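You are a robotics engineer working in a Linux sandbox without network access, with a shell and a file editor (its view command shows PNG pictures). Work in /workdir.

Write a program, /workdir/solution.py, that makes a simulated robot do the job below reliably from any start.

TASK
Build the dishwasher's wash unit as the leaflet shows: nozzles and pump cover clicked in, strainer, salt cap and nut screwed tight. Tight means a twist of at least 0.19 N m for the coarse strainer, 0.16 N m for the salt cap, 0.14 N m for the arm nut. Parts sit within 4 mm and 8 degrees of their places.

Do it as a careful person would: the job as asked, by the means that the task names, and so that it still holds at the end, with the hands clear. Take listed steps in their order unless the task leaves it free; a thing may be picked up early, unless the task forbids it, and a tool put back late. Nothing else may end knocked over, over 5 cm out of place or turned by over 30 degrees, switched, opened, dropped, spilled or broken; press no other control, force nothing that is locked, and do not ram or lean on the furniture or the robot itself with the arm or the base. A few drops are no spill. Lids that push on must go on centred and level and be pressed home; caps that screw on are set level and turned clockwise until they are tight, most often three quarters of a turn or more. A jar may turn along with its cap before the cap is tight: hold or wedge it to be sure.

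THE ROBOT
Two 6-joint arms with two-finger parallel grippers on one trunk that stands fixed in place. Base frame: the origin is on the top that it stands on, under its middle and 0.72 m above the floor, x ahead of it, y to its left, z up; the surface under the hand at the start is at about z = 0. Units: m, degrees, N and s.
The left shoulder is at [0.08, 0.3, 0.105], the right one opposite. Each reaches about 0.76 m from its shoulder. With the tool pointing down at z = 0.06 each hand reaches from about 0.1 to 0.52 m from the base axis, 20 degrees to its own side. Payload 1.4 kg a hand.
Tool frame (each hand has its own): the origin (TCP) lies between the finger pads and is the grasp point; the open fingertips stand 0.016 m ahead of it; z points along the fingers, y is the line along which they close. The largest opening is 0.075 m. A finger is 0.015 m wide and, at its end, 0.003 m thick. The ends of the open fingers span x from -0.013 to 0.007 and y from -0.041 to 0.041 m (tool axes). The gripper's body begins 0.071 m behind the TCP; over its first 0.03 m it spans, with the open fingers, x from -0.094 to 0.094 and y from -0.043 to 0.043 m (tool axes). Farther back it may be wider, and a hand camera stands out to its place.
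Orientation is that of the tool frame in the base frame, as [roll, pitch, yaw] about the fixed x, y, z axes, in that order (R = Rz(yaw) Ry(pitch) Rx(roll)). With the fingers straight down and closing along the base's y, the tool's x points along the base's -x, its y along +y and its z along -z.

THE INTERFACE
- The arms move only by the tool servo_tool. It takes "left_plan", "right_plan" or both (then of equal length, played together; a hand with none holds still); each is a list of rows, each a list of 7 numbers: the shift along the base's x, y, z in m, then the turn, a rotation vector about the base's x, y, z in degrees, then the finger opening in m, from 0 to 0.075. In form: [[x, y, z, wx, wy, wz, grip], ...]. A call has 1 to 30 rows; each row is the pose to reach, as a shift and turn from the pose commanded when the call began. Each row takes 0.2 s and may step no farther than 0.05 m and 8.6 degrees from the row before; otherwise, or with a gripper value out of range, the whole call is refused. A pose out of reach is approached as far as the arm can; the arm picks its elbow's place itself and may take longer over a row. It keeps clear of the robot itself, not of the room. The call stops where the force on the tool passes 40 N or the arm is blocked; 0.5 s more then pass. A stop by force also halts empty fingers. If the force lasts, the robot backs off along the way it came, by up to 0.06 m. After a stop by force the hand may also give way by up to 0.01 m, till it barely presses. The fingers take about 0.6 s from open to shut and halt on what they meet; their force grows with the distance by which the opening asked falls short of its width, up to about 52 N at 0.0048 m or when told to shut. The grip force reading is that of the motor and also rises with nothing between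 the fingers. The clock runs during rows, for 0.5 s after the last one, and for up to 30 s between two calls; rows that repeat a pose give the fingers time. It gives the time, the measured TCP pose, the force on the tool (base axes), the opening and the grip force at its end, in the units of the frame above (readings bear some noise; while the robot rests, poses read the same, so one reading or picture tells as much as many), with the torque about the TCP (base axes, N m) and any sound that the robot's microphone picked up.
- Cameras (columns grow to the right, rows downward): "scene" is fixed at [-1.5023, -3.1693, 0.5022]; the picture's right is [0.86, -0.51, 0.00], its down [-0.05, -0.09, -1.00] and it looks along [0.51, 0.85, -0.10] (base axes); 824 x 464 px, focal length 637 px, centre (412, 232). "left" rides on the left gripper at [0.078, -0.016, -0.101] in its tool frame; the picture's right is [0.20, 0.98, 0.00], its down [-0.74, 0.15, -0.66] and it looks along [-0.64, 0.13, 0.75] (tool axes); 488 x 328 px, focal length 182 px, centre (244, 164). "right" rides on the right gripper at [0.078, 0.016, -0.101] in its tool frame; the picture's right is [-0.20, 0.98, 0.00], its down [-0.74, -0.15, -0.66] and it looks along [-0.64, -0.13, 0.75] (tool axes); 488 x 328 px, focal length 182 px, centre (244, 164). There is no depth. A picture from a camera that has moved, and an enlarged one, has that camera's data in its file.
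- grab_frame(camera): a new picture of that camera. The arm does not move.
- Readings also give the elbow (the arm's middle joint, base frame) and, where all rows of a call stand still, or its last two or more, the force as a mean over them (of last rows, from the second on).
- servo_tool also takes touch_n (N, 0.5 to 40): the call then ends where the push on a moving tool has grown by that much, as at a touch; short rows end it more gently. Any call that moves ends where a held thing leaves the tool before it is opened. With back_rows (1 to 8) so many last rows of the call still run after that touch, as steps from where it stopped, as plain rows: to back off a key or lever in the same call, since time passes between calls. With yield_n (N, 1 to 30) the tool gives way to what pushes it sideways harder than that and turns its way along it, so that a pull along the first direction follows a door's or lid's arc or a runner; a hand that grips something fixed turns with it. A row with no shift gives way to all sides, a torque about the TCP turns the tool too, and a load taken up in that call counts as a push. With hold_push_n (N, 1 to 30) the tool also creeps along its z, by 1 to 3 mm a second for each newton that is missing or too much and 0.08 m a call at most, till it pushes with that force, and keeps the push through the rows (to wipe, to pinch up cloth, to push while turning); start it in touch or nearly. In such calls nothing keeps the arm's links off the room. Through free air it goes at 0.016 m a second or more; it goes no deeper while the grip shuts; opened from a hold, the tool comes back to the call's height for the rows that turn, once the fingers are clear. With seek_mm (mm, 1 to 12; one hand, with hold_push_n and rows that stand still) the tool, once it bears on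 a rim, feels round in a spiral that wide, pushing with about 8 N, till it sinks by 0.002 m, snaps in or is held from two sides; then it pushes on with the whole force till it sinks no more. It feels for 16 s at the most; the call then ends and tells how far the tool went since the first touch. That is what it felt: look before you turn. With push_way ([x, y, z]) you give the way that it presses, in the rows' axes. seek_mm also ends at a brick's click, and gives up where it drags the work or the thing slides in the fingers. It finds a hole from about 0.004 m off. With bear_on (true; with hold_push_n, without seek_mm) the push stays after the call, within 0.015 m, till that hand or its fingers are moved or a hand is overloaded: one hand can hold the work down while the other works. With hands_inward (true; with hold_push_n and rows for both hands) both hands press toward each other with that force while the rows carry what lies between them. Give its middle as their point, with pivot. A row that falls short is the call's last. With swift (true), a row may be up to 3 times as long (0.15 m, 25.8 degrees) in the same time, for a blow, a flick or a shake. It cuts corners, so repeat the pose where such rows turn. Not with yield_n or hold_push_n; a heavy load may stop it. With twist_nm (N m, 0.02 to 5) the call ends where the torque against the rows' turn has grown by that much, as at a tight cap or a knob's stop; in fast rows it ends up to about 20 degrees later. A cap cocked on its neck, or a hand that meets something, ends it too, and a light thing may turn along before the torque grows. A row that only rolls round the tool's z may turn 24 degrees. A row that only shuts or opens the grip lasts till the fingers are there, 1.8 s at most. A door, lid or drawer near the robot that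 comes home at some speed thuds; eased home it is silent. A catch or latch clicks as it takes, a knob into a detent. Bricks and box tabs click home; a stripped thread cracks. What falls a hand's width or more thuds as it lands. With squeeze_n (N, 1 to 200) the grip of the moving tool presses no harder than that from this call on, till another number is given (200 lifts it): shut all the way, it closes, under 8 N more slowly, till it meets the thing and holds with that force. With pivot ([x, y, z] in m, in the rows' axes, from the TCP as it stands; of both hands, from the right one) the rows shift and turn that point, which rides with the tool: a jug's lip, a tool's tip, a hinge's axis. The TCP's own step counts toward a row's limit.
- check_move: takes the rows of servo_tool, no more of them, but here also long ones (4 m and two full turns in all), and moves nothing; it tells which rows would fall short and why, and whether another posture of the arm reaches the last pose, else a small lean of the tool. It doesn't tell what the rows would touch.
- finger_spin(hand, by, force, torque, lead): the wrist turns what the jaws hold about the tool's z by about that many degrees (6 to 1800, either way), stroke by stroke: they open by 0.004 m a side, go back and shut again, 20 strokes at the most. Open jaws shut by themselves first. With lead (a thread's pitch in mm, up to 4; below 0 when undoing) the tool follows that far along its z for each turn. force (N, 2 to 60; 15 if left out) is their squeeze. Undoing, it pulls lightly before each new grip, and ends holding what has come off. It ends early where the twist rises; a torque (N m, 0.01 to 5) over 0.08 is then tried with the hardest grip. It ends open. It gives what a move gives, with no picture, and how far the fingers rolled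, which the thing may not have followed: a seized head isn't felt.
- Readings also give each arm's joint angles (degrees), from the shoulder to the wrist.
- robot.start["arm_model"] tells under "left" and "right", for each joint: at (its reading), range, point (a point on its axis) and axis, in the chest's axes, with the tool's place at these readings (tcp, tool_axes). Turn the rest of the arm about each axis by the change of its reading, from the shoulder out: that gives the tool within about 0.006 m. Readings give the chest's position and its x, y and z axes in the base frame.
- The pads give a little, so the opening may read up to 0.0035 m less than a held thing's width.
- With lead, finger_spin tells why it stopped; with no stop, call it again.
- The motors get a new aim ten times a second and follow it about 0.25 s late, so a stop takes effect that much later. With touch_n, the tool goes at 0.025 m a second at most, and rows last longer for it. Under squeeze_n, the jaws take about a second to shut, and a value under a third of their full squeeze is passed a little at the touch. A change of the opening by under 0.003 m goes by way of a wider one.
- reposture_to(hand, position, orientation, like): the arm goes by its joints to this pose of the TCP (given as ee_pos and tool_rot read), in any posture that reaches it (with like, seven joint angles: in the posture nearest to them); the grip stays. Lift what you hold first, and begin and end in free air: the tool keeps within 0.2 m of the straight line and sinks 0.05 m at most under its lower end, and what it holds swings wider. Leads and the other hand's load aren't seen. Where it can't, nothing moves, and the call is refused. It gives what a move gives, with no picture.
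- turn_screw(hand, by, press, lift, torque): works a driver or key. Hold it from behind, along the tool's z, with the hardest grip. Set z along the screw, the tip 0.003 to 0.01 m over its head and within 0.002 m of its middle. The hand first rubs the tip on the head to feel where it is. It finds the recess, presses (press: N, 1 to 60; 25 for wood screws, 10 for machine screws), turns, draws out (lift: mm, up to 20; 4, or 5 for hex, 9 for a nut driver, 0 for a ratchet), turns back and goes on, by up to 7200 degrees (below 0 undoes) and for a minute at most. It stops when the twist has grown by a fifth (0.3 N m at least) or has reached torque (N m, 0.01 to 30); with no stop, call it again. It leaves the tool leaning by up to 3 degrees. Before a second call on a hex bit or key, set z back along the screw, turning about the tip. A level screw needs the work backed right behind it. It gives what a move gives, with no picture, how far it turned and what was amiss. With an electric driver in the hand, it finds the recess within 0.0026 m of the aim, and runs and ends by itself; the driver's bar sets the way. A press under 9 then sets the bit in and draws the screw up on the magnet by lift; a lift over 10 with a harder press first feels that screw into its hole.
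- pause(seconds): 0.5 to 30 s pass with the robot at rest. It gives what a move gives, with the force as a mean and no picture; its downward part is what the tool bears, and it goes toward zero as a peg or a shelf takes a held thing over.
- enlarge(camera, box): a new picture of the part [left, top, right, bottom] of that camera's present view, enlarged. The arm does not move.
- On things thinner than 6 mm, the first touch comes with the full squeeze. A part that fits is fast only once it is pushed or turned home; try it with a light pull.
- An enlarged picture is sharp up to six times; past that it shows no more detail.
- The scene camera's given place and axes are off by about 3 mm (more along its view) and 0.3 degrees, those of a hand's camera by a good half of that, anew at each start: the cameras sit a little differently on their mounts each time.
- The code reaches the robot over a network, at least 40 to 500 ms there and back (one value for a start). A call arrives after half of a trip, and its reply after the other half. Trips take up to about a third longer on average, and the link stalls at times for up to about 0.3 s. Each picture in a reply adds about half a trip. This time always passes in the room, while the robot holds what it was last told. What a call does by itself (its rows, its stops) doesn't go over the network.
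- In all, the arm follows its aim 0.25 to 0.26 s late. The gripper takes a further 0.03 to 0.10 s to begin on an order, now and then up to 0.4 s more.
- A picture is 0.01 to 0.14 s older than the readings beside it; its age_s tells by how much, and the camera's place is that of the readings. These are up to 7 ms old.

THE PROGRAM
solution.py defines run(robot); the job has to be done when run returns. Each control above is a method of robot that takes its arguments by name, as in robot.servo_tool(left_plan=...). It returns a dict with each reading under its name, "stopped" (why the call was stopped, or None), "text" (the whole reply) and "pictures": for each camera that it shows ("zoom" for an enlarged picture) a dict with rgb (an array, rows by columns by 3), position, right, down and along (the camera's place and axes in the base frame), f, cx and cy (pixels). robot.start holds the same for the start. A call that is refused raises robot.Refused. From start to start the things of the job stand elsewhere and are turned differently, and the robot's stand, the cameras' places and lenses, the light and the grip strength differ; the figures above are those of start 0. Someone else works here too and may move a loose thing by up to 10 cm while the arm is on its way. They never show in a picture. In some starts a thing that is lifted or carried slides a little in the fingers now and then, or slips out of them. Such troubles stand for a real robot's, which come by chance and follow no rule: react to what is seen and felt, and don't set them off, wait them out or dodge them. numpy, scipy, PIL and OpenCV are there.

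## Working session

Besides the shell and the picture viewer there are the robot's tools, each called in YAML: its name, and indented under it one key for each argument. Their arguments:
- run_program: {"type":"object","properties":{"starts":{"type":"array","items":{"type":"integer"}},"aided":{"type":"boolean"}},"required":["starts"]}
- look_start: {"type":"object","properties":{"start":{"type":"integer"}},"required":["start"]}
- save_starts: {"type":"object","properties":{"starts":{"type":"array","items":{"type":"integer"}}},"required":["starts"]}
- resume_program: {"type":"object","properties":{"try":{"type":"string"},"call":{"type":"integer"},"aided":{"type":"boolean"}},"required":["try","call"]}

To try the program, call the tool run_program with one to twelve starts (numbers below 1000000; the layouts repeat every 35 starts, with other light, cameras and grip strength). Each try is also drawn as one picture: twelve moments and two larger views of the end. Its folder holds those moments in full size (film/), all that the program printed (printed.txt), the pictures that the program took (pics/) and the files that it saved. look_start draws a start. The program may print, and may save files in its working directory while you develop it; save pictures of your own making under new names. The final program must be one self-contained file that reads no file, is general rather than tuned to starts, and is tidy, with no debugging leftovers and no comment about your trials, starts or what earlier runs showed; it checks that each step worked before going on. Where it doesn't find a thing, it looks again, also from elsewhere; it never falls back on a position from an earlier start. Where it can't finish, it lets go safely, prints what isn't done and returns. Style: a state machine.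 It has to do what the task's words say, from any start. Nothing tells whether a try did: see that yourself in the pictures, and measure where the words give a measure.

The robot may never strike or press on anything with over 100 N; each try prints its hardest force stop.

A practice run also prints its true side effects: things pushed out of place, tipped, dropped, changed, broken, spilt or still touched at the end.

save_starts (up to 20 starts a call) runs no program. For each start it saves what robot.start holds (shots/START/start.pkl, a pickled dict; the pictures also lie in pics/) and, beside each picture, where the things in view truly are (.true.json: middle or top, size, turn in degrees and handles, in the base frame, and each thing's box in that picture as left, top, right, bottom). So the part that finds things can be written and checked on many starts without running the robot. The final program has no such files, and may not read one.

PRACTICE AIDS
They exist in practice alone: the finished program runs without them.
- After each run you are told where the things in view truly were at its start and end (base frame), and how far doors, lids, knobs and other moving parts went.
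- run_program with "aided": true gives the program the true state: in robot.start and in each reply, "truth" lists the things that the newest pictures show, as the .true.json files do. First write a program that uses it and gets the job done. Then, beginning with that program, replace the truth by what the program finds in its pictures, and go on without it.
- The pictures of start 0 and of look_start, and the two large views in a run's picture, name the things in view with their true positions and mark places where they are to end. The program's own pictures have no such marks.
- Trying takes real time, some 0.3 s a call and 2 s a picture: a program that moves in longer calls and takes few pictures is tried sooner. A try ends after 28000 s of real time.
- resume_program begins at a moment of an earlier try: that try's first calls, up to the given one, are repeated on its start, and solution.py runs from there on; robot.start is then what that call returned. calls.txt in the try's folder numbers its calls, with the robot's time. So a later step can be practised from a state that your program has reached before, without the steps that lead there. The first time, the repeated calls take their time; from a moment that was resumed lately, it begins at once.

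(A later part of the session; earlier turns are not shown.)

```bash
cd /workdir; wc -l src/*.py; cat dev/mx.sh; cat dev/hook.py
```

```text
   102 src/a_base.py
   144 src/b_arm.py
   255 src/c_shapes.py
   170 src/d_vision.py
   118 src/e_plan.py
   246 src/f_hand.py
   239 src/g_find.py
   369 src/h_bench.py
   238 src/i_grasps.py
   500 src/j_job.py
  2381 total
#!/bin/bash
# dev build; optional args: stop after so many parts, extra experiment file
cd /workdir; (cat src/[a-z]_*.py dev/hook.py dev/laytxt.py dev/s1.py $2; echo "STOP_AFTER=${1:-99}") > solution.py; python -c "exec(open('solution.py').read())"
import pickle,time as _time,sys as _sys,os as _os,glob as _glob,traceback as _tb
np.set_printoptions(precision=2,suppress=True,linewidth=220)
_L=[None];_F=[None];_EV=[]
def log(*a):
    l=_L[0]
    if _F[0] is None: _F[0]=open('log.txt','w',buffering=1)
    t=' '.join(['%d|%.0f'%(l.calls,l.readings['time_s']) if l else '',*[str(np.round(x,1)) if isinstance(x,np.ndarray) else '%.2f'%x if isinstance(x,(float,np.floating)) else str(x) for x in a]])
    _F[0].write(t+'\n')
    if a[0] in('TROUBLE','BACK OFF','plate moved'): _EV.append(t[:130])
def watch(link,name,args,r):
    _L[0]=link;link.calls+=1
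    for t in r.get('truth') or []: link.truth.setdefault(t['name'],[]);link.truth[t['name']]=[u for u in link.truth[t['name']] if u['call']==link.calls or ('nozzle' in t['name'] and 'board' not in t['name'] and np.linalg.norm(np.subtract(u['centre'],t['centre']))>.01)]+[dict(t,call=link.calls)]
    ex=[l for l in r['text'].split('\n') if 'of its own' not in l and not l.startswith(('left_','right_','chest','time_s','left joints allow','right joints allow','taken','head','stops so far','stopped in'))]
    if (ex or r['stopped']) and name!='check_move': log(' #',name,r['stopped'] or '',' / '.join(ex)[:300])
def truth(job,part):
    c=job.bench.link.truth.get(part.kind.name)
    if not c: return ''
    t=min(c,key=lambda t:norm(np.array(t['centre'])*1000-part.middle)+100*(t['call']<job.bench.link.calls))
    return 'TRUE %s y%d t%d%s'%((np.array(t['centre'])*1000).round(),t['yaw'],t['tilt'],'' if t['call']==job.bench.link.calls else ' old')
def pack(p):
    d={k:v for k,v in p.__dict__.items() if k not in('smooth','directions','calibration','rgb','free','screens') and not k.startswith('_')}
    d['drawn']=[u.astype(np.float32) for u in d.get('drawn',[])[-3:]]
    d['png']=cv2.imencode('.jpg',p.rgb,[cv2.IMWRITE_JPEG_QUALITY,97,cv2.IMWRITE_JPEG_SAMPLING_FACTOR,cv2.IMWRITE_JPEG_SAMPLING_FACTOR_444])[1];d['free']=np.packbits(p.free);d['shape']=p.free.shape;return d
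def keep(link,p):
    p.call=link.calls;link.pictures.append(p)
    for i,q in enumerate(link.pictures[:-4]):
        if not isinstance(q,dict) and _sys.getrefcount(q)<=5: link.pictures[i]=pack(q)
def save(link): pickle.dump([p if isinstance(p,dict) else pack(p) for p in link.pictures],open('pics.pkl','wb'))
_KN={k.name:k for k in LEAFLET}
def snapshot(j):
    b=j.bench;t=j.task;ix=lambda p:b.loose.index(p) if p in b.loose else None
    return dict(x=b.calibration.x.copy(),P=b.calibration.P.copy(),calls=b.link.calls,clicked=b.link.clicked,time=b.link.readings['time_s'],loose=[(p.kind.name,p.pose.copy(),p.trust,p.eye) for p in b.loose],built=[(k.name,h) for k,h in b.built],
      bench={k:getattr(b,k) for k in('arm_yaw','boards','backdrop','patch')},hands=[dict(jaws=H.jaws,held=H.held,wood=H.wood,ordered=H.ordered,setbacks=list(H.setbacks),load=ix(H.load)) for H in b.hands],hand=b.hands.index(j.hand),
      task=t and (t.cost,ix(t.part),b.hands.index(t.hand),t.grips,t.onward,t.hole,t.rest,t.grip),job={k:(v.copy() if isinstance(v,np.ndarray) else v) for k,v in j.__dict__.items() if k not in('bench','planner','hand','task','trouble','pictures')})
def restore(j,d):
    b=j.bench;b.calibration.x,b.calibration.P,b.link.calls,b.link.clicked=d['x'],d['P'],d['calls'],d.get('clicked',False);b.__dict__.update(d['bench']);j.__dict__.update(d['job'])
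    b.loose=[Part(_KN[n],*r) for n,*r in d['loose']];b.built=[(_KN[n],h) for n,h in d['built']];j.hand=b.hands[d['hand']]
    for H,h in zip(b.hands,d['hands']): H.__dict__.update(h);H.load=None if h['load'] is None else b.loose[h['load']]
    t=d['task'];j.task=t and len(t)==8 and Plan(t[0],None if t[1] is None else b.loose[t[1]],b.hands[t[2]],*t[3:])
_S=[];_J=[None];_T=[0];CAP=1750
def entered(j,state):
    _J[0]=j;_L[0]=j.bench.link;log('==',state.name);_S.append((state.name,snapshot(j)))
    if state.name in('NEXT','RECOVER'): pickle.dump(_S,open('states.pkl','wb'))
    if state.name=='NEXT' and not j.bench.built and len(_S)<6 and j.bench.link.calls<200: report(j.bench)
    if state.name=='NEXT' and len(j.bench.built)>=STOP_AFTER or j.bench.link.readings['time_s']>_T[0]+CAP: raise SystemExit
def resumed(j,state):
    _J[0]=j;_L[0]=j.bench.link
    if j.bench.link.readings['time_s']<1: return state
    _T[0]=j.bench.link.readings['time_s'];run,call,name=(open('/workdir/resume.txt').read().split()+[None])[:3]
    S=[s for s in pickle.load(open(_glob.glob('/workdir/runs/%s*/states.pkl'%run)[0],'rb')) if s[1]['calls']==int(call) and name in(None,s[0])]
    restore(j,S[0][1]);return State[S[0][0]]
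_run=run;_R0=_time.time()
def run(robot):
    try: _run(robot)
    except SystemExit: pass
    except Exception: print(_tb.format_exc()[-900:]);log(_tb.format_exc())
    finally:
        j=_J[0];save(j.bench.link);pickle.dump(_S,open('states.pkl','wb'))
        print('built',len(j.bench.built),'calls',j.bench.link.calls,'cpu %.0f'%_time.process_time(),'real',_time.strftime('%H:%M',_time.gmtime(_R0)),'%.0f'%(_time.time()-_R0));print('\n'.join(_EV[:8]))

def strained(h):
    d=twist_of(inv(h.read_pose)@h.ordered);F=np.array(h.reading('wrist_force'))
    if _S and _S[-1][0] not in('PRESS',) and (norm(d[:3])>8 or norm(d[3:])>3.5 or norm(F)>9): log('  strain',h.name,(h.ordered-h.read_pose)[:3,3],norm(d[3:]),'F',F)
```

```bash
cd /workdir; cat src/j_job.py
```

```text
# ---------------------------------------------------------------- the job

SQUEEZE, FULL_SQUEEZE = 42, 200
TIGHT, FIRM = .5, .35  # N m: the twist aimed at, and the least that is accepted
PRESSING = 14  # N: more than it takes to click a part in
PROBES = [(0, 0, 0), (-1.5, 0, 0), (1.5, 0, 0), (0, 1.5, 0), (0, -1.5, 0), (-3, 0, 0)]  # in the tool's frame
WIGGLE = rot(2, np.arange(0, 720, 45)) @ [3, 0, 0]
PATIENCE = 14  # plans and recoveries for one part

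State = Enum('State', 'FIND_PLATE CALIBRATE SURVEY NEXT LOCATE PLAN TURN_ARM APPROACH GRIP SET_DOWN CARRY LINE_UP '
                      'INSERT PRESS ENGAGE RELEASE SCREW CHECK ALIGN RECOVER GIVE_UP PARK DONE')


class Job:
    """The state machine. Each state is the method of that name, and returns the state that follows."""

    def __init__(self, robot):
        self.bench = Bench(robot)
        self.planner = Planner(self.bench)
        self.hand, self.task, self.trouble = self.bench.hands[0], None, None
        self.pictures, self.patience, self.last_seen = [], PATIENCE, None
        self.seat, self.sweep, self.probes, self.proofs, self.wanted_yaw = None, 0., 0, 0, None

    def run(self):
        state = State.FIND_PLATE
        state = resumed(self, state)  #dbg
        while state is not State.DONE:
            entered(self, state)  #dbg
            try:
                state = getattr(self, state.name.lower())()
            except Trouble as trouble:
                self.trouble = trouble
                log('TROUBLE', state.name, trouble)  #dbg
                state = {State.GIVE_UP: State.PARK, State.PARK: State.DONE}.get(state, State.RECOVER)
        undone = [kind.name for kind in LEAFLET[len(self.bench.built):]]
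        print(f"Not done: {', '.join(undone)} ({self.trouble})." if undone else 'The wash unit is built.')

    @property
    def kind(self):
        return LEAFLET[len(self.bench.built)]

    def lose(self, part):
        self.last_seen, self.proofs = part.middle, 0
        self.bench.loose = [other for other in self.bench.loose if other is not part]

    # -- finding

    def find_plate(self):
        for hand in self.bench.hands:
            self.bench.park(hand)
        self.bench.find_plate(self.bench.hands)
        return State.CALIBRATE

    def calibrate(self):
        shown = [self.bench.calibrate(hand) for hand in self.bench.hands]
        if not any(shown):
            raise Astray('the sump plate is not where it was')
        self.pictures = [] if self.bench.built else shown[0] + shown[1]
        return State.SURVEY if self.bench.patch is None else State.NEXT

    def survey(self):
        self.bench.survey(self.pictures + self.bench.look_round())
        self.pictures = []
        return State.NEXT

    def next(self):
        self.patience -= 1
        if len(self.bench.built) == len(LEAFLET):
            return State.ALIGN if self.patience > PATIENCE - 5 else State.PARK
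        if self.patience < 0:
            return State.GIVE_UP
        if self.hand.load:
            return State.CARRY if self.task.rest is None else State.SET_DOWN
        if self.last_seen is not None:
            return State.LOCATE
        if not any(part.kind is self.kind for part in self.bench.loose):
            self.trouble, self.patience = f'no {self.kind.name} is to be found', self.patience - 3
            return State.SURVEY
        return State.PLAN

    def locate(self):
        point, self.last_seen = self.last_seen, None
        self.bench.search_near(self.hand, point, self.kind)
        return State.NEXT

    def plan(self):
        self.task = self.planner.plan(self.kind)
        self.hand = self.task.hand
        log('plan', self.kind.name, self.hand.name, 'cost %.1f' % self.task.cost, 'lean %.0f' % (angle(self.task.grip[:3, 2], -UP) * np.sign(self.task.grip[0, 2])), 'hole', self.task.hole, 'rest', None if self.task.rest is None else self.task.rest[:3, 3], 'at', self.task.part.middle)  #dbg
        if (WASH_ARM, 0) in self.bench.built and self.task.cost > REGRASP and self.wanted_yaw is None:
            self.wanted_yaw = self.planner.better_yaw(self.task)
            if self.wanted_yaw is not None:
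                return State.TURN_ARM
        if self.task.cost >= UNFIT:
            self.lose(self.task.part)
            raise Trouble(f'the {self.kind.name} is out of reach')
        return State.APPROACH

    # -- picking up and putting down

    def hover_at(self, rest, options, onward):
        """Takes the hand over a part's pose as it best may; the grip chosen, and the pose as of the side chosen."""
        hand, part = self.hand, self.task.part
        poses, costs = self.planner.picking(hand, part, rest, options)
        grip, side = self.bench.best_allowed(hand, poses, hovering(poses), costs + onward[:, None], part.kind.gape)
        self.bench.go(hand, hovering(poses[grip, side]), None if hand.load else part.kind.gape)
        return options[grip], poses[grip, side] @ inv(options[grip])

    def approach(self):
        part = self.task.part
        self.task.grip, part.pose = self.hover_at(part.pose, self.task.grips, self.task.onward)
        seen = self.bench.recheck(self.hand, part)
        log('recheck', seen.trust, seen.middle - part.middle, 'tilt %.0f' % angle(seen.pose[:3, 2], UP), truth(self, part))  #dbg
        if seen.trust < (.55 if part.kind is WASH_ARM else LIKELY):
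            self.trouble = f'the {part.kind.name} is not where it was'
            log('TROUBLE', self.trouble, seen.trust)  #dbg
            self.hand.setbacks.append(self.hand.tool)
            self.lose(part)
            return State.NEXT
        old, new = part.pose[:3, 2], seen.pose[:3, 2]
        new = -new if part.kind.two_ended and old @ new < 0 else new
        changed = norm(seen.middle - part.middle) > 9 or angle(old, new) > 12
        R = seen.pose[:3, :3] if part.kind is WASH_ARM else swing(old, new) @ part.pose[:3, :3]
        part.pose = pose(seen.middle, R) @ pose(-part.kind.middle)
        return State.NEXT if changed else State.GRIP

    def close_on(self, T, squeeze, within=1.):
        """Slides the open hand down to T and shuts it on the part."""
        hand = self.hand
        near = between(T, hovering(T), 2)[0]
        if hand.tool[2, 3] > near[2, 3] - 5:
            hand.follow([near], slackly=True)
            hand.settle(near, 2, 1)
            hand.follow([T], step=6)
        hand.settle(T, within, 2)
        log('close', (hand.tool - T)[:3, 3], 'F', hand.push)  #dbg
        if norm((hand.tool - T)[:3, 3]) > 4.5:
            raise Trouble('the fingers met something on their way down')
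        hand.shut(squeeze)

    def grip(self):
        hand, part, kind = self.hand, self.task.part, self.kind
        T = part.pose @ self.task.grip
        self.close_on(T, SQUEEZE)
        log('shut', hand.opening, hand.reading('finger_force'))  #dbg
        if not hand.grips(kind):
            raise Trouble(f'the fingers missed the {kind.name}')
        hand.load, hand.held = part, pose((inv(hand.tool) @ T)[:3, 3] * [1, 0, 1]) @ inv(self.task.grip)
        self.probes, self.bench.link.clicked = 0, False
        if kind.fastens and self.at_seat() and angle(part.pose[:3, 2], UP) < 10:
            self.seat = pose(part.pose[:3, 3] * [1, 1, 0] + UP * kind.home, part.pose[:3, :3])
            if kind.clicks:
                return State.PRESS
            if self.fast():
                return State.RELEASE
        self.lift()
        if self.bench.look_at_load(hand) < .3:
            self.task.rest = part.pose
        return State.CARRY if self.task.rest is None else State.SET_DOWN

    def at_seat(self):
        """Whether the part in hand stands at one of the seats for it; that one is then its own."""
        holes = self.bench.free_holes(self.kind)
        apart = [norm((self.hand.carried - self.bench.seat(self.kind, hole))[:2, 3]) for hole in holes]
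        if min(apart) < 12:
            self.task.hole = holes[np.argmin(apart)]
        return min(apart) < 12

    def lift(self):
        """Raises the hand, and what it holds clear of its seat."""
        hand, height = self.hand, HOVER
        if hand.load and self.at_seat():
            height = max(self.kind.mouth + OVER_MOUTH - hand.carried[2, 3], 5)
        hand.follow([hand.raised(hand.tool, hand.tool[2, 3] + height)], step=10, slackly=True)

    def set_down(self):
        hand, part = self.hand, self.task.part
        cost = self.planner.picking(hand, part, self.task.rest, inv(hand.held)[None])[1].min()
        if cost > HOPELESS or isinstance(self.trouble, OutOfReach):
            self.task.rest = self.planner.any_rest(hand)
        _, rest = self.hover_at(self.task.rest, inv(hand.held)[None], np.zeros(1))
        self.bench.look_at_load(hand)
        T = rest @ inv(hand.held)
        hand.follow([pose(7 * UP) @ T], step=12)
        hand.settle(pose(5 * UP) @ T, 1)
        for depth in 3, 6:
            hand.follow([pose(-depth * UP) @ T], step=2, hold=1)
            if (hand.tool - T)[2, 3] > 2.5 - depth:
                break
        log('set down', (hand.tool - T)[:3, 3], 'F', hand.push)  #dbg
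        hand.relax()
        part.pose = hand.carried
        self.let_go(part.kind)
        return State.NEXT

    def let_go(self, kind):
        self.hand.open(kind.gape)
        self.hand.follow([hovering(self.hand.tool)], step=10, slackly=True)

    # -- fitting

    def holding_at(self, foot):
        """The tool pose that holds the part in line with its seat, its foot at this height over the plate's."""
        return pose(UP * (foot - self.kind.home)) @ self.seat @ inv(self.hand.held)

    @property
    def foot(self):
        return (self.hand.carried - self.seat)[2, 3] + self.kind.home

    def carry(self):
        hand, kind = self.hand, self.kind
        seat = self.bench.seat(kind, self.task.hole)
        costs = self.planner.seating(hand, hand.load, seat, inv(hand.held)[None])[0]
        if costs.min() > max(self.task.cost + 15, 30):
            self.task.rest = self.planner.any_rest(hand)
            return State.SET_DOWN
        last, first = stroke_range(costs)
        sweeps = np.minimum((HEADINGS - last) % 360, 165) * ((HEADINGS - last) % 360 <= first - last)
        poses, over = spun(seat) @ inv(hand.held), pose(UP * (kind.mouth + OVER_MOUTH - kind.home))
        costs += (165 - sweeps) / 40 if kind.torque else 0
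        best, = self.bench.best_allowed(hand, poses, over @ poses, costs, kind.gape)
        self.seat, self.sweep = spun(seat, HEADINGS[best]), sweeps[best]
        log('carry', 'cost %.1f' % costs.min(), 'heading', HEADINGS[best], self.sweep)  #dbg
        self.bench.go(hand, self.holding_at(kind.mouth + OVER_MOUTH))
        return State.LINE_UP

    def line_up(self):
        hand, kind = self.hand, self.kind
        for _ in range(4):
            hand.settle(self.holding_at(kind.mouth + OVER_MOUTH), 2.5, 1)
            self.seat[:3, 3] = self.bench.sight_seat(hand, hand.load, self.task.hole)[:3, 3]
            found = self.bench.look_at_load(hand)
            if found < .3 or angle(hand.carried[:3, 2], UP) > 10:
                self.task.rest = None if found > .3 else self.planner.any_rest(hand)
                return State.NEXT
            if norm((hand.carried - self.seat)[:2, 3]) < 6 and angle(hand.carried[:3, 2], UP) < 4:
                self.seat[:2, 3] += (hand.tool[:3, :3] @ np.add(PROBES[self.probes], kind.aim))[:2]
                log('sight', unit(self.seat[:3, 3] + UP * (kind.mouth - kind.home) - place(hand.tool, MOUNT[hand.name][:3, 3])) * 100)  #dbg
                return State.INSERT
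        raise Trouble(f'the {kind.name} cannot be lined up')

    def lower(self, foot, enough):
        """Lowers the part's foot toward a height, with a wiggle if it sticks; whether it sank far enough."""
        T = self.holding_at(foot)
        for poses in [T], [T, *pose(WIGGLE) @ T, T]:
            self.hand.follow(poses, step=3.5, hold=1)
            log('lower', foot, (self.hand.carried - self.seat)[:2, 3], self.foot, 'F', self.hand.push, 'wiggled' * (len(poses) > 1))  #dbg
            if self.foot < enough:
                return True
        return False

    def insert(self):
        hand, kind = self.hand, self.kind
        hand.follow([self.holding_at(kind.mouth + 3.5)], step=6)
        hand.settle(self.holding_at(kind.mouth + 2.5))
        log('near', (hand.carried - self.seat)[:2, 3], self.foot, 'F', hand.push)  #dbg
        self.bench.link.clicked, end = False, kind.home + kind.pitch * kind.turns + kind.drop
        if norm((hand.carried - self.seat)[:2, 3]) > 3 or self.foot > kind.mouth + 7:
            return self.back_off()
        if not self.lower(max(kind.mouth - 6, end - 4), max(kind.mouth - 2.5, end + 3)):
            return self.back_off()
        if kind.clicks:
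            return State.PRESS
        stages = np.linspace(kind.mouth - 6, end - 2, 2 + int(kind.mouth - end) // 30)[1:]
        if self.foot > end + 1 and not all(self.lower(foot, foot + 5) for foot in stages):
            return self.back_off()
        if kind.torque:
            return State.ENGAGE
        hand.relax()
        return State.RELEASE

    def back_off(self):
        """Lifts a part that did not go in, to try again a little aside."""
        hand, kind = self.hand, self.kind
        hand.follow([hand.tool, self.holding_at(kind.mouth + OVER_MOUTH)], step=8, hold=1, slackly=True)
        self.probes, self.trouble = self.probes + 1, f'the {kind.name} does not go in'
        log('BACK OFF', kind.name, self.probes, self.foot, hand.push)  #dbg
        if kind.clicks and hand.push < -4.5 and self.foot < kind.mouth + OVER_MOUTH - 8:
            self.proofs += .5
            hand.relax(self.holding_at(kind.home))
            return State.RELEASE
        if self.probes < len(PROBES):
            return State.LINE_UP
        self.task.rest = self.planner.any_rest(hand)
        return State.SET_DOWN

    def fast(self):
        """Whether the part stays down under a light pull."""
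        foot = self.foot
        self.hand.follow([self.holding_at(foot + 10)], step=3.5, hold=1, slackly=True)
        risen = self.foot - foot
        log('pull', risen, 'F', self.hand.push)  #dbg
        self.hand.relax(self.holding_at(foot))
        return risen < 4.5

    def press(self):
        hand, link = self.hand, self.bench.link
        for _ in range(9):
            if link.clicked or hand.push > PRESSING + self.probes / 2 or self.foot < self.kind.home - 22:
                break
            hand.follow([self.holding_at(self.foot - 7)], step=3.5, hold=1)
            log('press', (hand.carried - self.seat)[:2, 3], self.foot, 'F', hand.push)  #dbg
        if not link.clicked:
            return self.back_off()
        self.proofs += 1
        hand.relax(self.holding_at(self.kind.home))
        log('eased', (hand.carried - self.seat)[:2, 3], self.foot, 'F', hand.push)  #dbg
        return State.RELEASE

    def release(self):
        hand, part = self.hand, self.task.part
        part.pose = pose(self.seat[:3, 3] + UP * (self.foot - self.kind.home) * bool(self.kind.torque), hand.carried[:3, :3])
        if part.kind is WASH_ARM:
            self.bench.arm_yaw = bearing(part.pose[:, 0]) - bearing(self.bench.calibration.plate()[:, 0])
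        self.let_go(part.kind)
        return State.SCREW if part.kind.torque else State.CHECK

    def check(self):
        """A loose fit has to be seen in place; for a click or a tight thread, the sight need only not gainsay it."""
        part = self.task.part
        seat, seen = self.bench.sight_seated(self.hand, part, self.task.hole)
        off, tilt = (seen.pose - seat)[:3, 3], angle(seen.pose[:3, 2], UP)
        log('check', part.kind.name, seen.trust, off, 'tilt %.1f' % tilt, truth(self, part))  #dbg
        doubt = np.clip(2 / norm(unit(seen.eye - seen.middle)[:2]), 3, 6)  # a steep view tells little of heights
        home = seen.trust > .3 and norm(off[:2]) < 3 and off[2] < doubt and tilt < 6
        amiss = seen.trust > .5 and (norm(off) > doubt + 3 or tilt > 12)
        if self.proofs >= 1 + amiss if part.kind.fastens else home:
            return self.accept()
        self.trouble = f'the {part.kind.name} is not home'
        log('TROUBLE', 'check failed', part.kind.name, seen.trust, off, tilt)  #dbg
        if seen.trust > .3:
            part.pose = seen.pose
        else:
            self.lose(part)
        return State.NEXT

    def accept(self):
        self.bench.loose.remove(self.task.part)
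        self.bench.built.append((self.kind, self.task.hole))
        self.bench.calibration.jolt_plate((.4, .4, .2))
        self.patience, self.proofs, self.wanted_yaw, self.trouble = PATIENCE, 0, None, None
        for hand in self.bench.hands:
            hand.setbacks = []
        return State.NEXT

    # -- screwing

    @property
    def twist(self):
        return self.hand.reading('ft_torque')[2]

    def tighten(self):
        """Winds on in small steps from where the twist rose; whether the part proved tight."""
        hand, axis = self.hand, self.seat[:3, 3]
        for _ in range(5):
            hand.follow([about(axis, rot(2, -3.5)) @ hand.tool], hold=2)
            log('twist', self.twist)  #dbg
            if self.twist > TIGHT:
                break
        tight = self.twist > FIRM
        hand.relax()
        log('eased', self.twist)  #dbg
        return tight

    def stroke(self, start, grip, sweep, swift=False):
        """Turns the gripped part clockwise from a pose, bearing lightly on it; by how far, and whether it is tight."""
        hand, turned = self.hand, 0.
        for _ in range(4):
            angles = np.linspace(turned, sweep, 1 + int(np.ceil((sweep - turned) / STEP / (1 + swift))))[1:]
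            poses = pose(-UP * (2.5 + angles[:, None] * self.kind.pitch / 360)) @ spun(start, -angles) @ grip
            stopped = hand.follow(poses, hold=1, slackly=True, twist_nm=.25, swift=swift)
            tight = stopped and self.tighten()
            turned = wrap(bearing(start[:, 0]) - bearing((hand.tool @ inv(grip))[:, 0]) - 90) + 90
            log('stroke', turned, tight, swift, (hand.tool - poses[-1])[:3, 3], 'T', self.twist, 'F', hand.push, truth(self, self.task.part))  #dbg
            if tight or not stopped or turned > sweep - STEP:
                break
        return turned, tight

    def engage(self):
        start = pose(UP * (self.foot - self.kind.home)) @ self.seat
        self.stroke(start, inv(self.hand.held), max(self.sweep, STEP))
        return State.RELEASE

    def screw(self):
        part, kind = self.task.part, self.kind
        cost, hand, grip, first, last = self.planner.screwing(part)
        log('screwing', hand.name, cost, first, last, 'lean %.0f' % angle(grip[:3, 2], -UP))  #dbg
        if first - last < 2 * STEP:
            raise Trouble(f'there is no room to turn the {kind.name}')
        self.hand, headings = hand, np.arange(first, (first + last) / 2, -STEP)
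        poses = spun(pose(part.pose[:3, 3]), headings) @ grip
        best, = self.bench.best_allowed(hand, poses, hovering(poses), (first - headings) / 10, kind.gape)
        first = headings[best]
        self.bench.go(hand, hovering(poses[best]), kind.gape)
        seat, seen = self.bench.sight_seated(hand, part, self.task.hole, part.pose[2, 3] - kind.home)
        log('on thread', seen.trust, (seen.pose - seat)[:3, 3])  #dbg
        if seen.trust < .3:
            self.lose(part)
            raise Trouble(f'the {kind.name} is not on its thread')
        self.seat = pose(seat[:3, 3])
        rise, total, stops = np.clip((seen.pose - seat)[2, 3], 0, kind.mouth - kind.home), 0, 0
        while stops < 2:
            if total > 360 * kind.turns + 540:
                part.pose = seen.pose
                raise Trouble(f'the {kind.name} does not come tight')
            part.pose = pose(UP * rise) @ self.seat
            self.close_on(spun(part.pose, first) @ grip, FULL_SQUEEZE, 1.8)
            if not hand.grips(kind):
                raise Trouble(f'the fingers missed the {kind.name}')
            far = rise > .5 + 1.5 * (first - last) * kind.pitch / 360 and not stops
            turned, tight = self.stroke(spun(part.pose, first), grip, first - last, bool(far))
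            total, rise = total + max(turned, 20), max(rise - turned * kind.pitch / 360, 0)
            stops = tight * (1 + stops * (turned < 30))
            if stops < 2:
                hand.open(kind.gape)
                back = np.linspace(first - turned, first, 2 + int(abs(turned) / STEP / 2))[1:]
                hand.follow(spun(pose(UP * rise) @ self.seat, back) @ grip, hold=2, slackly=True, swift=True)
        part.pose, self.proofs = self.seat, self.proofs + 1
        self.bench.calibration.jolt_plate((4, 4, 2.5))
        self.let_go(part.kind)
        return State.CHECK

    # -- the wash arm on its spindle

    def turn_arm(self):
        bench = self.bench
        cost, self.hand, poses = self.planner.turning(self.wanted_yaw)
        log('turning', self.hand.name, cost, bench.arm_yaw, self.wanted_yaw, len(poses))  #dbg
        if cost > HOPELESS:
            return State.NEXT
        hand, yaw = self.hand, bench.arm_yaw
        bench.go(hand, hovering(poses[0]), WASH_ARM.gape)
        picture = hand.snap()
        picture.cover([solid for part in bench.fitted() if part.pose[2, 3] > WASH_ARM.home for solid in part.pieces()])
        T, found = bench.sight_arm([picture])
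        log('arm', found, bench.arm_yaw)  #dbg
        if found < .45:
            raise Astray('the wash arm is not where it was')
        if abs(bench.arm_yaw - yaw) > 2:
            return State.TURN_ARM
        hub = T[:3, 3]
        poses = about(hub, rot(2, bench.arm_yaw - yaw)) @ pose(hub - bench.seat(WASH_ARM)[:3, 3]) @ poses
        self.close_on(poses[0], 20)
        start = hand.tool
        try:
            hand.follow(poses[1:], step=14, hold=2)
        finally:
            bench.arm_yaw += wrap(turn_of(hand.tool[:3, :3] @ start[:3, :3].T)[2])
        self.let_go(WASH_ARM)
        self.patience -= 1
        return State.TURN_ARM if abs(bench.arm_yaw - self.wanted_yaw) > 6 and self.patience > 6 else State.NEXT

    def align(self):
        """Leaves the wash arm along the plate, as the leaflet shows it, if it can spin there."""
        yaws = self.planner.free_yaws()
        yaw = yaws[(abs(wrap(yaws, 180)) + abs(yaws - self.bench.arm_yaw) / 100).argmin()]
        if abs(wrap(yaw, 180)) > 6 or abs(wrap(self.bench.arm_yaw, 180)) < 4:
            return State.PARK
        self.wanted_yaw = yaw - wrap(yaw, 180)
        return State.TURN_ARM

    # -- mishaps and the end

    def recover(self):
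        hand = self.hand
        self.patience -= 1
        if self.patience < 0:
            return State.GIVE_UP
        if hand.dropped:
            part, over_seat = hand.load, self.at_seat()
            part.pose = hand.carried
            self.let_go(part.kind)
            if over_seat:
                return State.CHECK
            self.lose(part)
            return State.NEXT
        if isinstance(self.trouble, OutOfReach):
            return State.NEXT
        hand.setbacks.append(hand.tool)
        if not hand.load and hand.jaws == 0:
            hand.relax()
            hand.open(min(hand.opening + 20, FULL_OPENING))
        self.lift()
        return State.FIND_PLATE if isinstance(self.trouble, Astray) or self.bench.patch is None else State.NEXT

    def give_up(self):
        if self.hand.load:
            self.task.rest = self.planner.any_rest(self.hand)
            self.set_down()
        return State.PARK

    def park(self):
        for hand in self.bench.hands:
            self.bench.park(hand)
        return State.DONE


def run(robot):
    cv2.setNumThreads(1)
    Job(robot).run()
```

```bash
cd /workdir; cat src/i_grasps.py
```

```text
# ---------------------------------------------------------------- the choice of grasps

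TIP, FINGER_WAY = np.array([2.5, 0, 16]), np.array([-.37, 0, -.93])
STEP = 7.5
HEADINGS = np.arange(0, 360, STEP)
LEANS = np.r_[-180:-60:STEP, -60:60:5., 60:180:STEP]
HOVER, OVER_MOUTH = 30., 13.
REGRASP, TURNING, HOPELESS = 4., 2.5, 60.  # costs


@dataclass
class Plan:
    cost: float
    part: Part
    hand: Hand
    grips: np.ndarray
    onward: np.ndarray  # cost of the rest of the way, by grip
    hole: float
    rest: np.ndarray  # where it is put down to be grasped anew, if it cannot go to its seat at once
    grip: np.ndarray


def grips(kind, leans=LEANS):
    """Tool poses in a part's frame, by their lean from its axis; it may be grasped from any heading with each."""
    R = rot(1, -leans) @ DOWN
    heights = np.interp(abs(leans), [60, 120], [kind.grip_at, kind.low_grip or kind.grip_at])
    depths = kind.depth * np.interp(abs(leans), [20, 50], [1, .6])
    return pose(heights[:, None] * UP - (R @ (TIP + depths[:, None] * FINGER_WAY)[..., None])[..., 0], R)


def arm_grips(offsets):
    return np.concatenate([pose([x, 0, 0]) @ grips(WASH_ARM, LEANS[abs(LEANS) < 50]) for x in offsets])


def spun(T, headings=HEADINGS):
    return T @ pose(R=rot(2, headings))


def flipped(kind, T):
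    return T @ about(kind.middle, rot(0, 180))


def sides(kind, T):
    """The poses that a part at T might as well be said to have."""
    if kind is WASH_ARM:
        return spun(T, np.array([0, 180]))
    ends = [T, flipped(kind, T)] if kind.two_ended and abs(T[2, 2]) < .6 else [T]
    return np.concatenate([spun(end, HEADINGS + bearing(end[2, :2])) for end in ends])


def hovering(T):
    """The pose from which the open hand slides down to T."""
    y = T[..., :3, 1]
    return pose(HOVER * unit(UP - y * y[..., 2:])) @ T


def longest_run(good):
    """The first and last of the longest unbroken range of HEADINGS that are good."""
    count = np.arange(2 * len(good))
    runs = (count - np.maximum.accumulate(np.where(np.tile(good, 2), -1, count))).clip(None, len(good))
    return STEP * (runs.argmax() - runs.max() + 1), STEP * runs.argmax()


def stroke_range(costs):
    return longest_run(costs < costs.min() + 2)


class Planner:
    def __init__(self, bench):
        self.bench = bench

    def working(self, hand, room, kind, poses, above, elevation, balls=None):
        """Cost of the open hand at poses and above them, where its camera should look down steeply enough."""
        balls = hand_balls(hand.name, kind.gape) if balls is None else balls
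        costs, steep = np.full(poses.shape[:-2], UNFIT), poses[..., 2, 2] < -.45
        costs[steep] = room.cost(hand.name, poses[steep], balls)
        fair = costs < HOPELESS
        sight = place(above[fair], MOUNT[hand.name][:3, 3]) - place(poses[fair], TIP)
        costs[fair] += room.cost(hand.name, above[fair], balls) + (
            (angle(sight, UP) + elevation - 90).clip(0) / 12) ** 2
        return costs

    def picking(self, hand, part, T, options):
        """Tool poses and their costs for a part at T, by grip and side."""
        kind, room = part.kind, self.bench.room(hand, part)
        poses = sides(kind, T) @ options[:, None]
        costs = self.working(hand, room, kind, poses, hovering(poses), 30)
        eyes = place(hovering(poses[costs < HOPELESS]), MOUNT[hand.name][:3, 3])
        costs[costs < HOPELESS] += room.screening(eyes, place(T, kind.middle), kind.size)
        return poses, costs

    def seating(self, hand, part, seat, options, headings=HEADINGS):
        """Cost of bringing a part home, by grip and heading."""
        kind, room = part.kind, self.bench.room(hand, part)
        placed = spun(pose(UP * kind.drop) @ seat, headings)
        poses = placed @ options[:, None]
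        above = pose(UP * (kind.mouth + OVER_MOUTH - kind.home - kind.drop)) @ poses
        costs = self.working(hand, room, kind, poses, above, 35)
        costs += ((angle(options[:, :3, 2], -UP) / (32 if kind in HOLES else 45)) ** 2)[:, None]
        if kind is WASH_ARM:
            yaws = bearing(placed[:, :3, 0]) - bearing(self.bench.calibration.plate()[:, 0])
            costs += self.arm_crowding(yaws) + abs(wrap(yaws, 180)) / 90 + (abs(options[:, 0, 3]) > 40)[:, None] * 2
            costs += sum(self.overhang(yaws, other) / 5 for other in self.bench.loose if other.kind in (WASHER, NUT))
        return costs

    def arm_crowding(self, yaws):
        """Cost of the wash arm on the spindle at these yaws, by its nearness to the robot."""
        balls = load_balls(WASH_ARM, pose(UP * WASH_ARM.home))
        points = place(spun(self.bench.calibration.plate(), yaws), balls[:, :3])
        return tightness(distances(points, blocks(np.eye(4), ROBOT_BLOCKS)).min((1, 2)) - balls[0, 3], 10)

    def overhang(self, yaws, part):
        """Cost of the wash arm on the spindle at these yaws, by how it keeps a hand from a loose part."""
        x, y, _ = place(inv(spun(self.bench.calibration.plate(), yaws)), part.middle).T
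        return 10 * (1 - np.hypot((abs(x) - 170).clip(0), y) / 105).clip(0) ** 2

    def seat_table(self, part, hole, options):
        """Least cost of seating a part, by hand and grip."""
        costs = np.array([self.seating(hand, part, self.bench.seat(part.kind, hole), options)
                          for hand in self.bench.hands])
        if part.kind.torque:
            return np.apply_along_axis(lambda row: row.min() + 90 / (20 + np.ptp(stroke_range(row))), 2, costs)
        return costs.min(2)

    def rest_table(self, part, T, options):
        return np.array([self.picking(hand, part, T, options)[1].min(1) for hand in self.bench.hands])

    def spots(self, part, hands, count):
        """Free and level places that these hands reach well."""
        grid, rows = MAP[::4, ::4].reshape(-1, 3), self.bench.obstacles((part,))
        apart, flat = sideways(grid, rows) - part.kind.size / 2, rows[:, 7] < 10
        clear = apart[:, ~flat].min(1)
        level = ((apart[:, flat] > 10) | (apart[:, flat] < -10 - part.kind.size)).all(1)
        radii = np.array([norm(grid - BASE[hand.name]) for hand in hands])
        costs = (((radii - 320).clip(0) / 100) ** 2 + ((240 - radii).clip(0) / 50) ** 2).sum(0)
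        costs += 3 * (1 - clear / 90).clip(0) ** 2
        costs[~level | (clear < 15) | (self.bench.room(hands[0]).outside(grid) > -50)] = UNFIT
        chosen = []
        while len(chosen) < count and costs.min() < UNFIT:
            spot = grid[costs.argmin()]
            chosen.append(spot + UP * self.bench.floor(spot))
            costs[norm(grid - spot) < 60] = UNFIT
        return chosen

    def plan(self, kind):
        """The cheapest start toward the next seat for a part of this kind."""
        hands = self.bench.hands
        options = arm_grips((0, 67, -67)) if kind is WASH_ARM else grips(kind)
        tables = [(self.rest_table(part, part.pose, options), part) for part in self.bench.loose if part.kind is kind]
        here, part = min(tables, key=lambda entry: entry[0].min())
        tables = [(self.seat_table(part, hole, options), hole) for hole in self.bench.free_holes(kind)]
        seat, hole = min(tables, key=lambda entry: min((here + entry[0]).min(), entry[0].min() + REGRASP + 2))
        first, last = (hands[table.min(1).argmin()] for table in (here, seat))
        rests, tables, onward, via = [], [], seat, seat[None]
        for extra in self.rests(part, first, last) if kind is not WASH_ARM else ():
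            if (here + onward).min() < here.min() + seat.min() + REGRASP * (1 + bool(rests)) + 1 + 2 * bool(rests):
                break
            rests += extra
            tables += [self.rest_table(part, T, options) for T in extra]
            for _ in range(3 * bool(rests)):
                via = np.array([seat] + [table + (table + onward).min() + REGRASP for table in tables])
                onward = via.min(0)
        way, hand, grip = np.unravel_index((here + via).argmin(), via.shape)
        rest = rests[way - 1] if way else None
        return Plan((here + via).min(), part, hands[hand], options, via[way, hand], hole, rest, options[grip])

    def rests(self, part, first, last):
        """Poses to put a part down in: first upright between the hands, then near the first one and lying too."""
        yield [pose(spot) for spot in self.spots(part, [first, last], 4)]
        spots, kind = self.spots(part, [first], 2), part.kind
        lying = [pose(spot + UP * kind.rise(R[:, 2]), R) @ pose(-kind.middle) for spot in spots
                 for R in rot(2, bearing(spot - BASE[first.name]) + np.arange(0, 360, 45)) @ rot(1, 100)]
        yield [pose(spot) for spot in spots + self.spots(part, [last], 2)] + lying

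    def any_rest(self, hand):
        """The pose in which a hand can best put down what it holds."""
        part, grip = hand.load, inv(hand.held)[None]
        groups = self.rests(part, hand, hand) if part.kind is not WASH_ARM else ()
        rests = [part.pose] + [T for group in groups for T in group]
        return min(rests, key=lambda T: self.picking(hand, part, T, grip)[1].min() + 3 * (T[2, 2] < .9))

    def free_yaws(self):
        """The yaws to which the wash arm can be spun without meeting the robot."""
        yaws = self.bench.arm_yaw + np.arange(-180, 181, STEP)
        costs, middle = self.arm_crowding(yaws), len(yaws) // 2
        free = costs < max(.5, costs[middle] + .01)
        return yaws[middle - free[middle::-1].cumprod().sum() + 1:middle + free[middle:].cumprod().sum()]

    def hole_costs(self, hand, kind, yaws):
        """Cost of bringing a hand to each free hole for a nozzle, by the wash arm's yaw."""
        bench, options = self.bench, grips(kind, np.arange(-10, 41, 12.5))
        holes = pose([(hole, 0, kind.mouth + OVER_MOUTH) for hole in bench.free_holes(kind)])
        poses = spun((spun(bench.calibration.plate(), yaws)[:, None] @ holes)[:, :, None], HEADINGS[::4])
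        poses = poses[:, :, None] @ options[:, None]
        costs = bench.room(hand, WASH_ARM, *HOLES).cost(hand.name, poses, hand_balls(hand.name, kind.gape))
        return (2 * costs + (angle(poses[..., :3, 2], -UP) / 30) ** 2).min((2, 3)).clip(None, REGRASP + 3)

    def better_yaw(self, plan):
        """A yaw of the fitted wash arm that makes a part much easier to fetch and to seat, or None."""
        kind, yaws = plan.part.kind, self.free_yaws()
        turns = abs(yaws - self.bench.arm_yaw)
        costs = self.overhang(yaws, plan.part)[:, None]
        if kind in HOLES:
            costs = costs + self.hole_costs(plan.hand, kind, yaws)
        others = sum(self.overhang(yaws, part) for part in self.bench.loose) / 5
        best = (costs.mean(1) + others + turns / 180).argmin()
        return yaws[best] if costs[best].min() + TURNING < costs[turns.argmin()].min() else None

    def turning(self, yaw):
        """The hand and tool poses that spin the wash arm toward a yaw, as far as one grasp can."""
        bench, choices = self.bench, []
        yaws = np.linspace(bench.arm_yaw, yaw, int(abs(yaw - bench.arm_yaw) / STEP) + 2)
        options = arm_grips((0, 67, -67, 105, -105, 143, -143))
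        options = np.concatenate(spun(pose(UP * (WASH_ARM.home + 2)), np.array([0, 180]))[:, None] @ options)
        poses = spun(bench.calibration.plate(), yaws) @ options[:, None]
        for hand in bench.hands:
            costs = self.working(hand, bench.room(hand, WASH_ARM, *HOLES), WASH_ARM, poses, hovering(poses), 30)
            totals = np.maximum.accumulate(costs, 1) + abs(yaws - yaw) / 20 + TURNING * (yaws != yaw)
            totals = totals[:, 1:] + ((angle(options[:, :3, 2], -UP) / 45) ** 2)[:, None]
            grip, end = np.unravel_index(totals.argmin(), totals.shape)
            choices.append((totals.min(), hand, poses[grip, :end + 2]))
        return min(choices, key=lambda choice: choice[0])

    def screwing(self, part):
        """The hand, grip and range of headings for the longest strokes on a part that sits on its thread."""
        options, choices = grips(part.kind, LEANS[abs(LEANS) < 50]), []
        for hand in self.bench.hands:
            poses = spun(pose(part.pose[:3, 3])) @ options[:, None]
            low = pose(UP * (part.kind.home - part.pose[2, 3])) @ poses
            costs = self.working(hand, self.bench.room(hand, part), part.kind, low, pose(UP * 5) @ poses, 0)
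            for grip, row in zip(options, costs):
                last, first = stroke_range(row)
                spare = max(0, first - last - 165) / 2
                cost = row.min() + 400 / (5 + min(first - last, 165)) + (angle(grip[:3, 2], -UP) / 25) ** 2
                choices.append((cost, hand, grip, first - spare, last + spare))
        return min(choices, key=lambda choice: choice[0])
```

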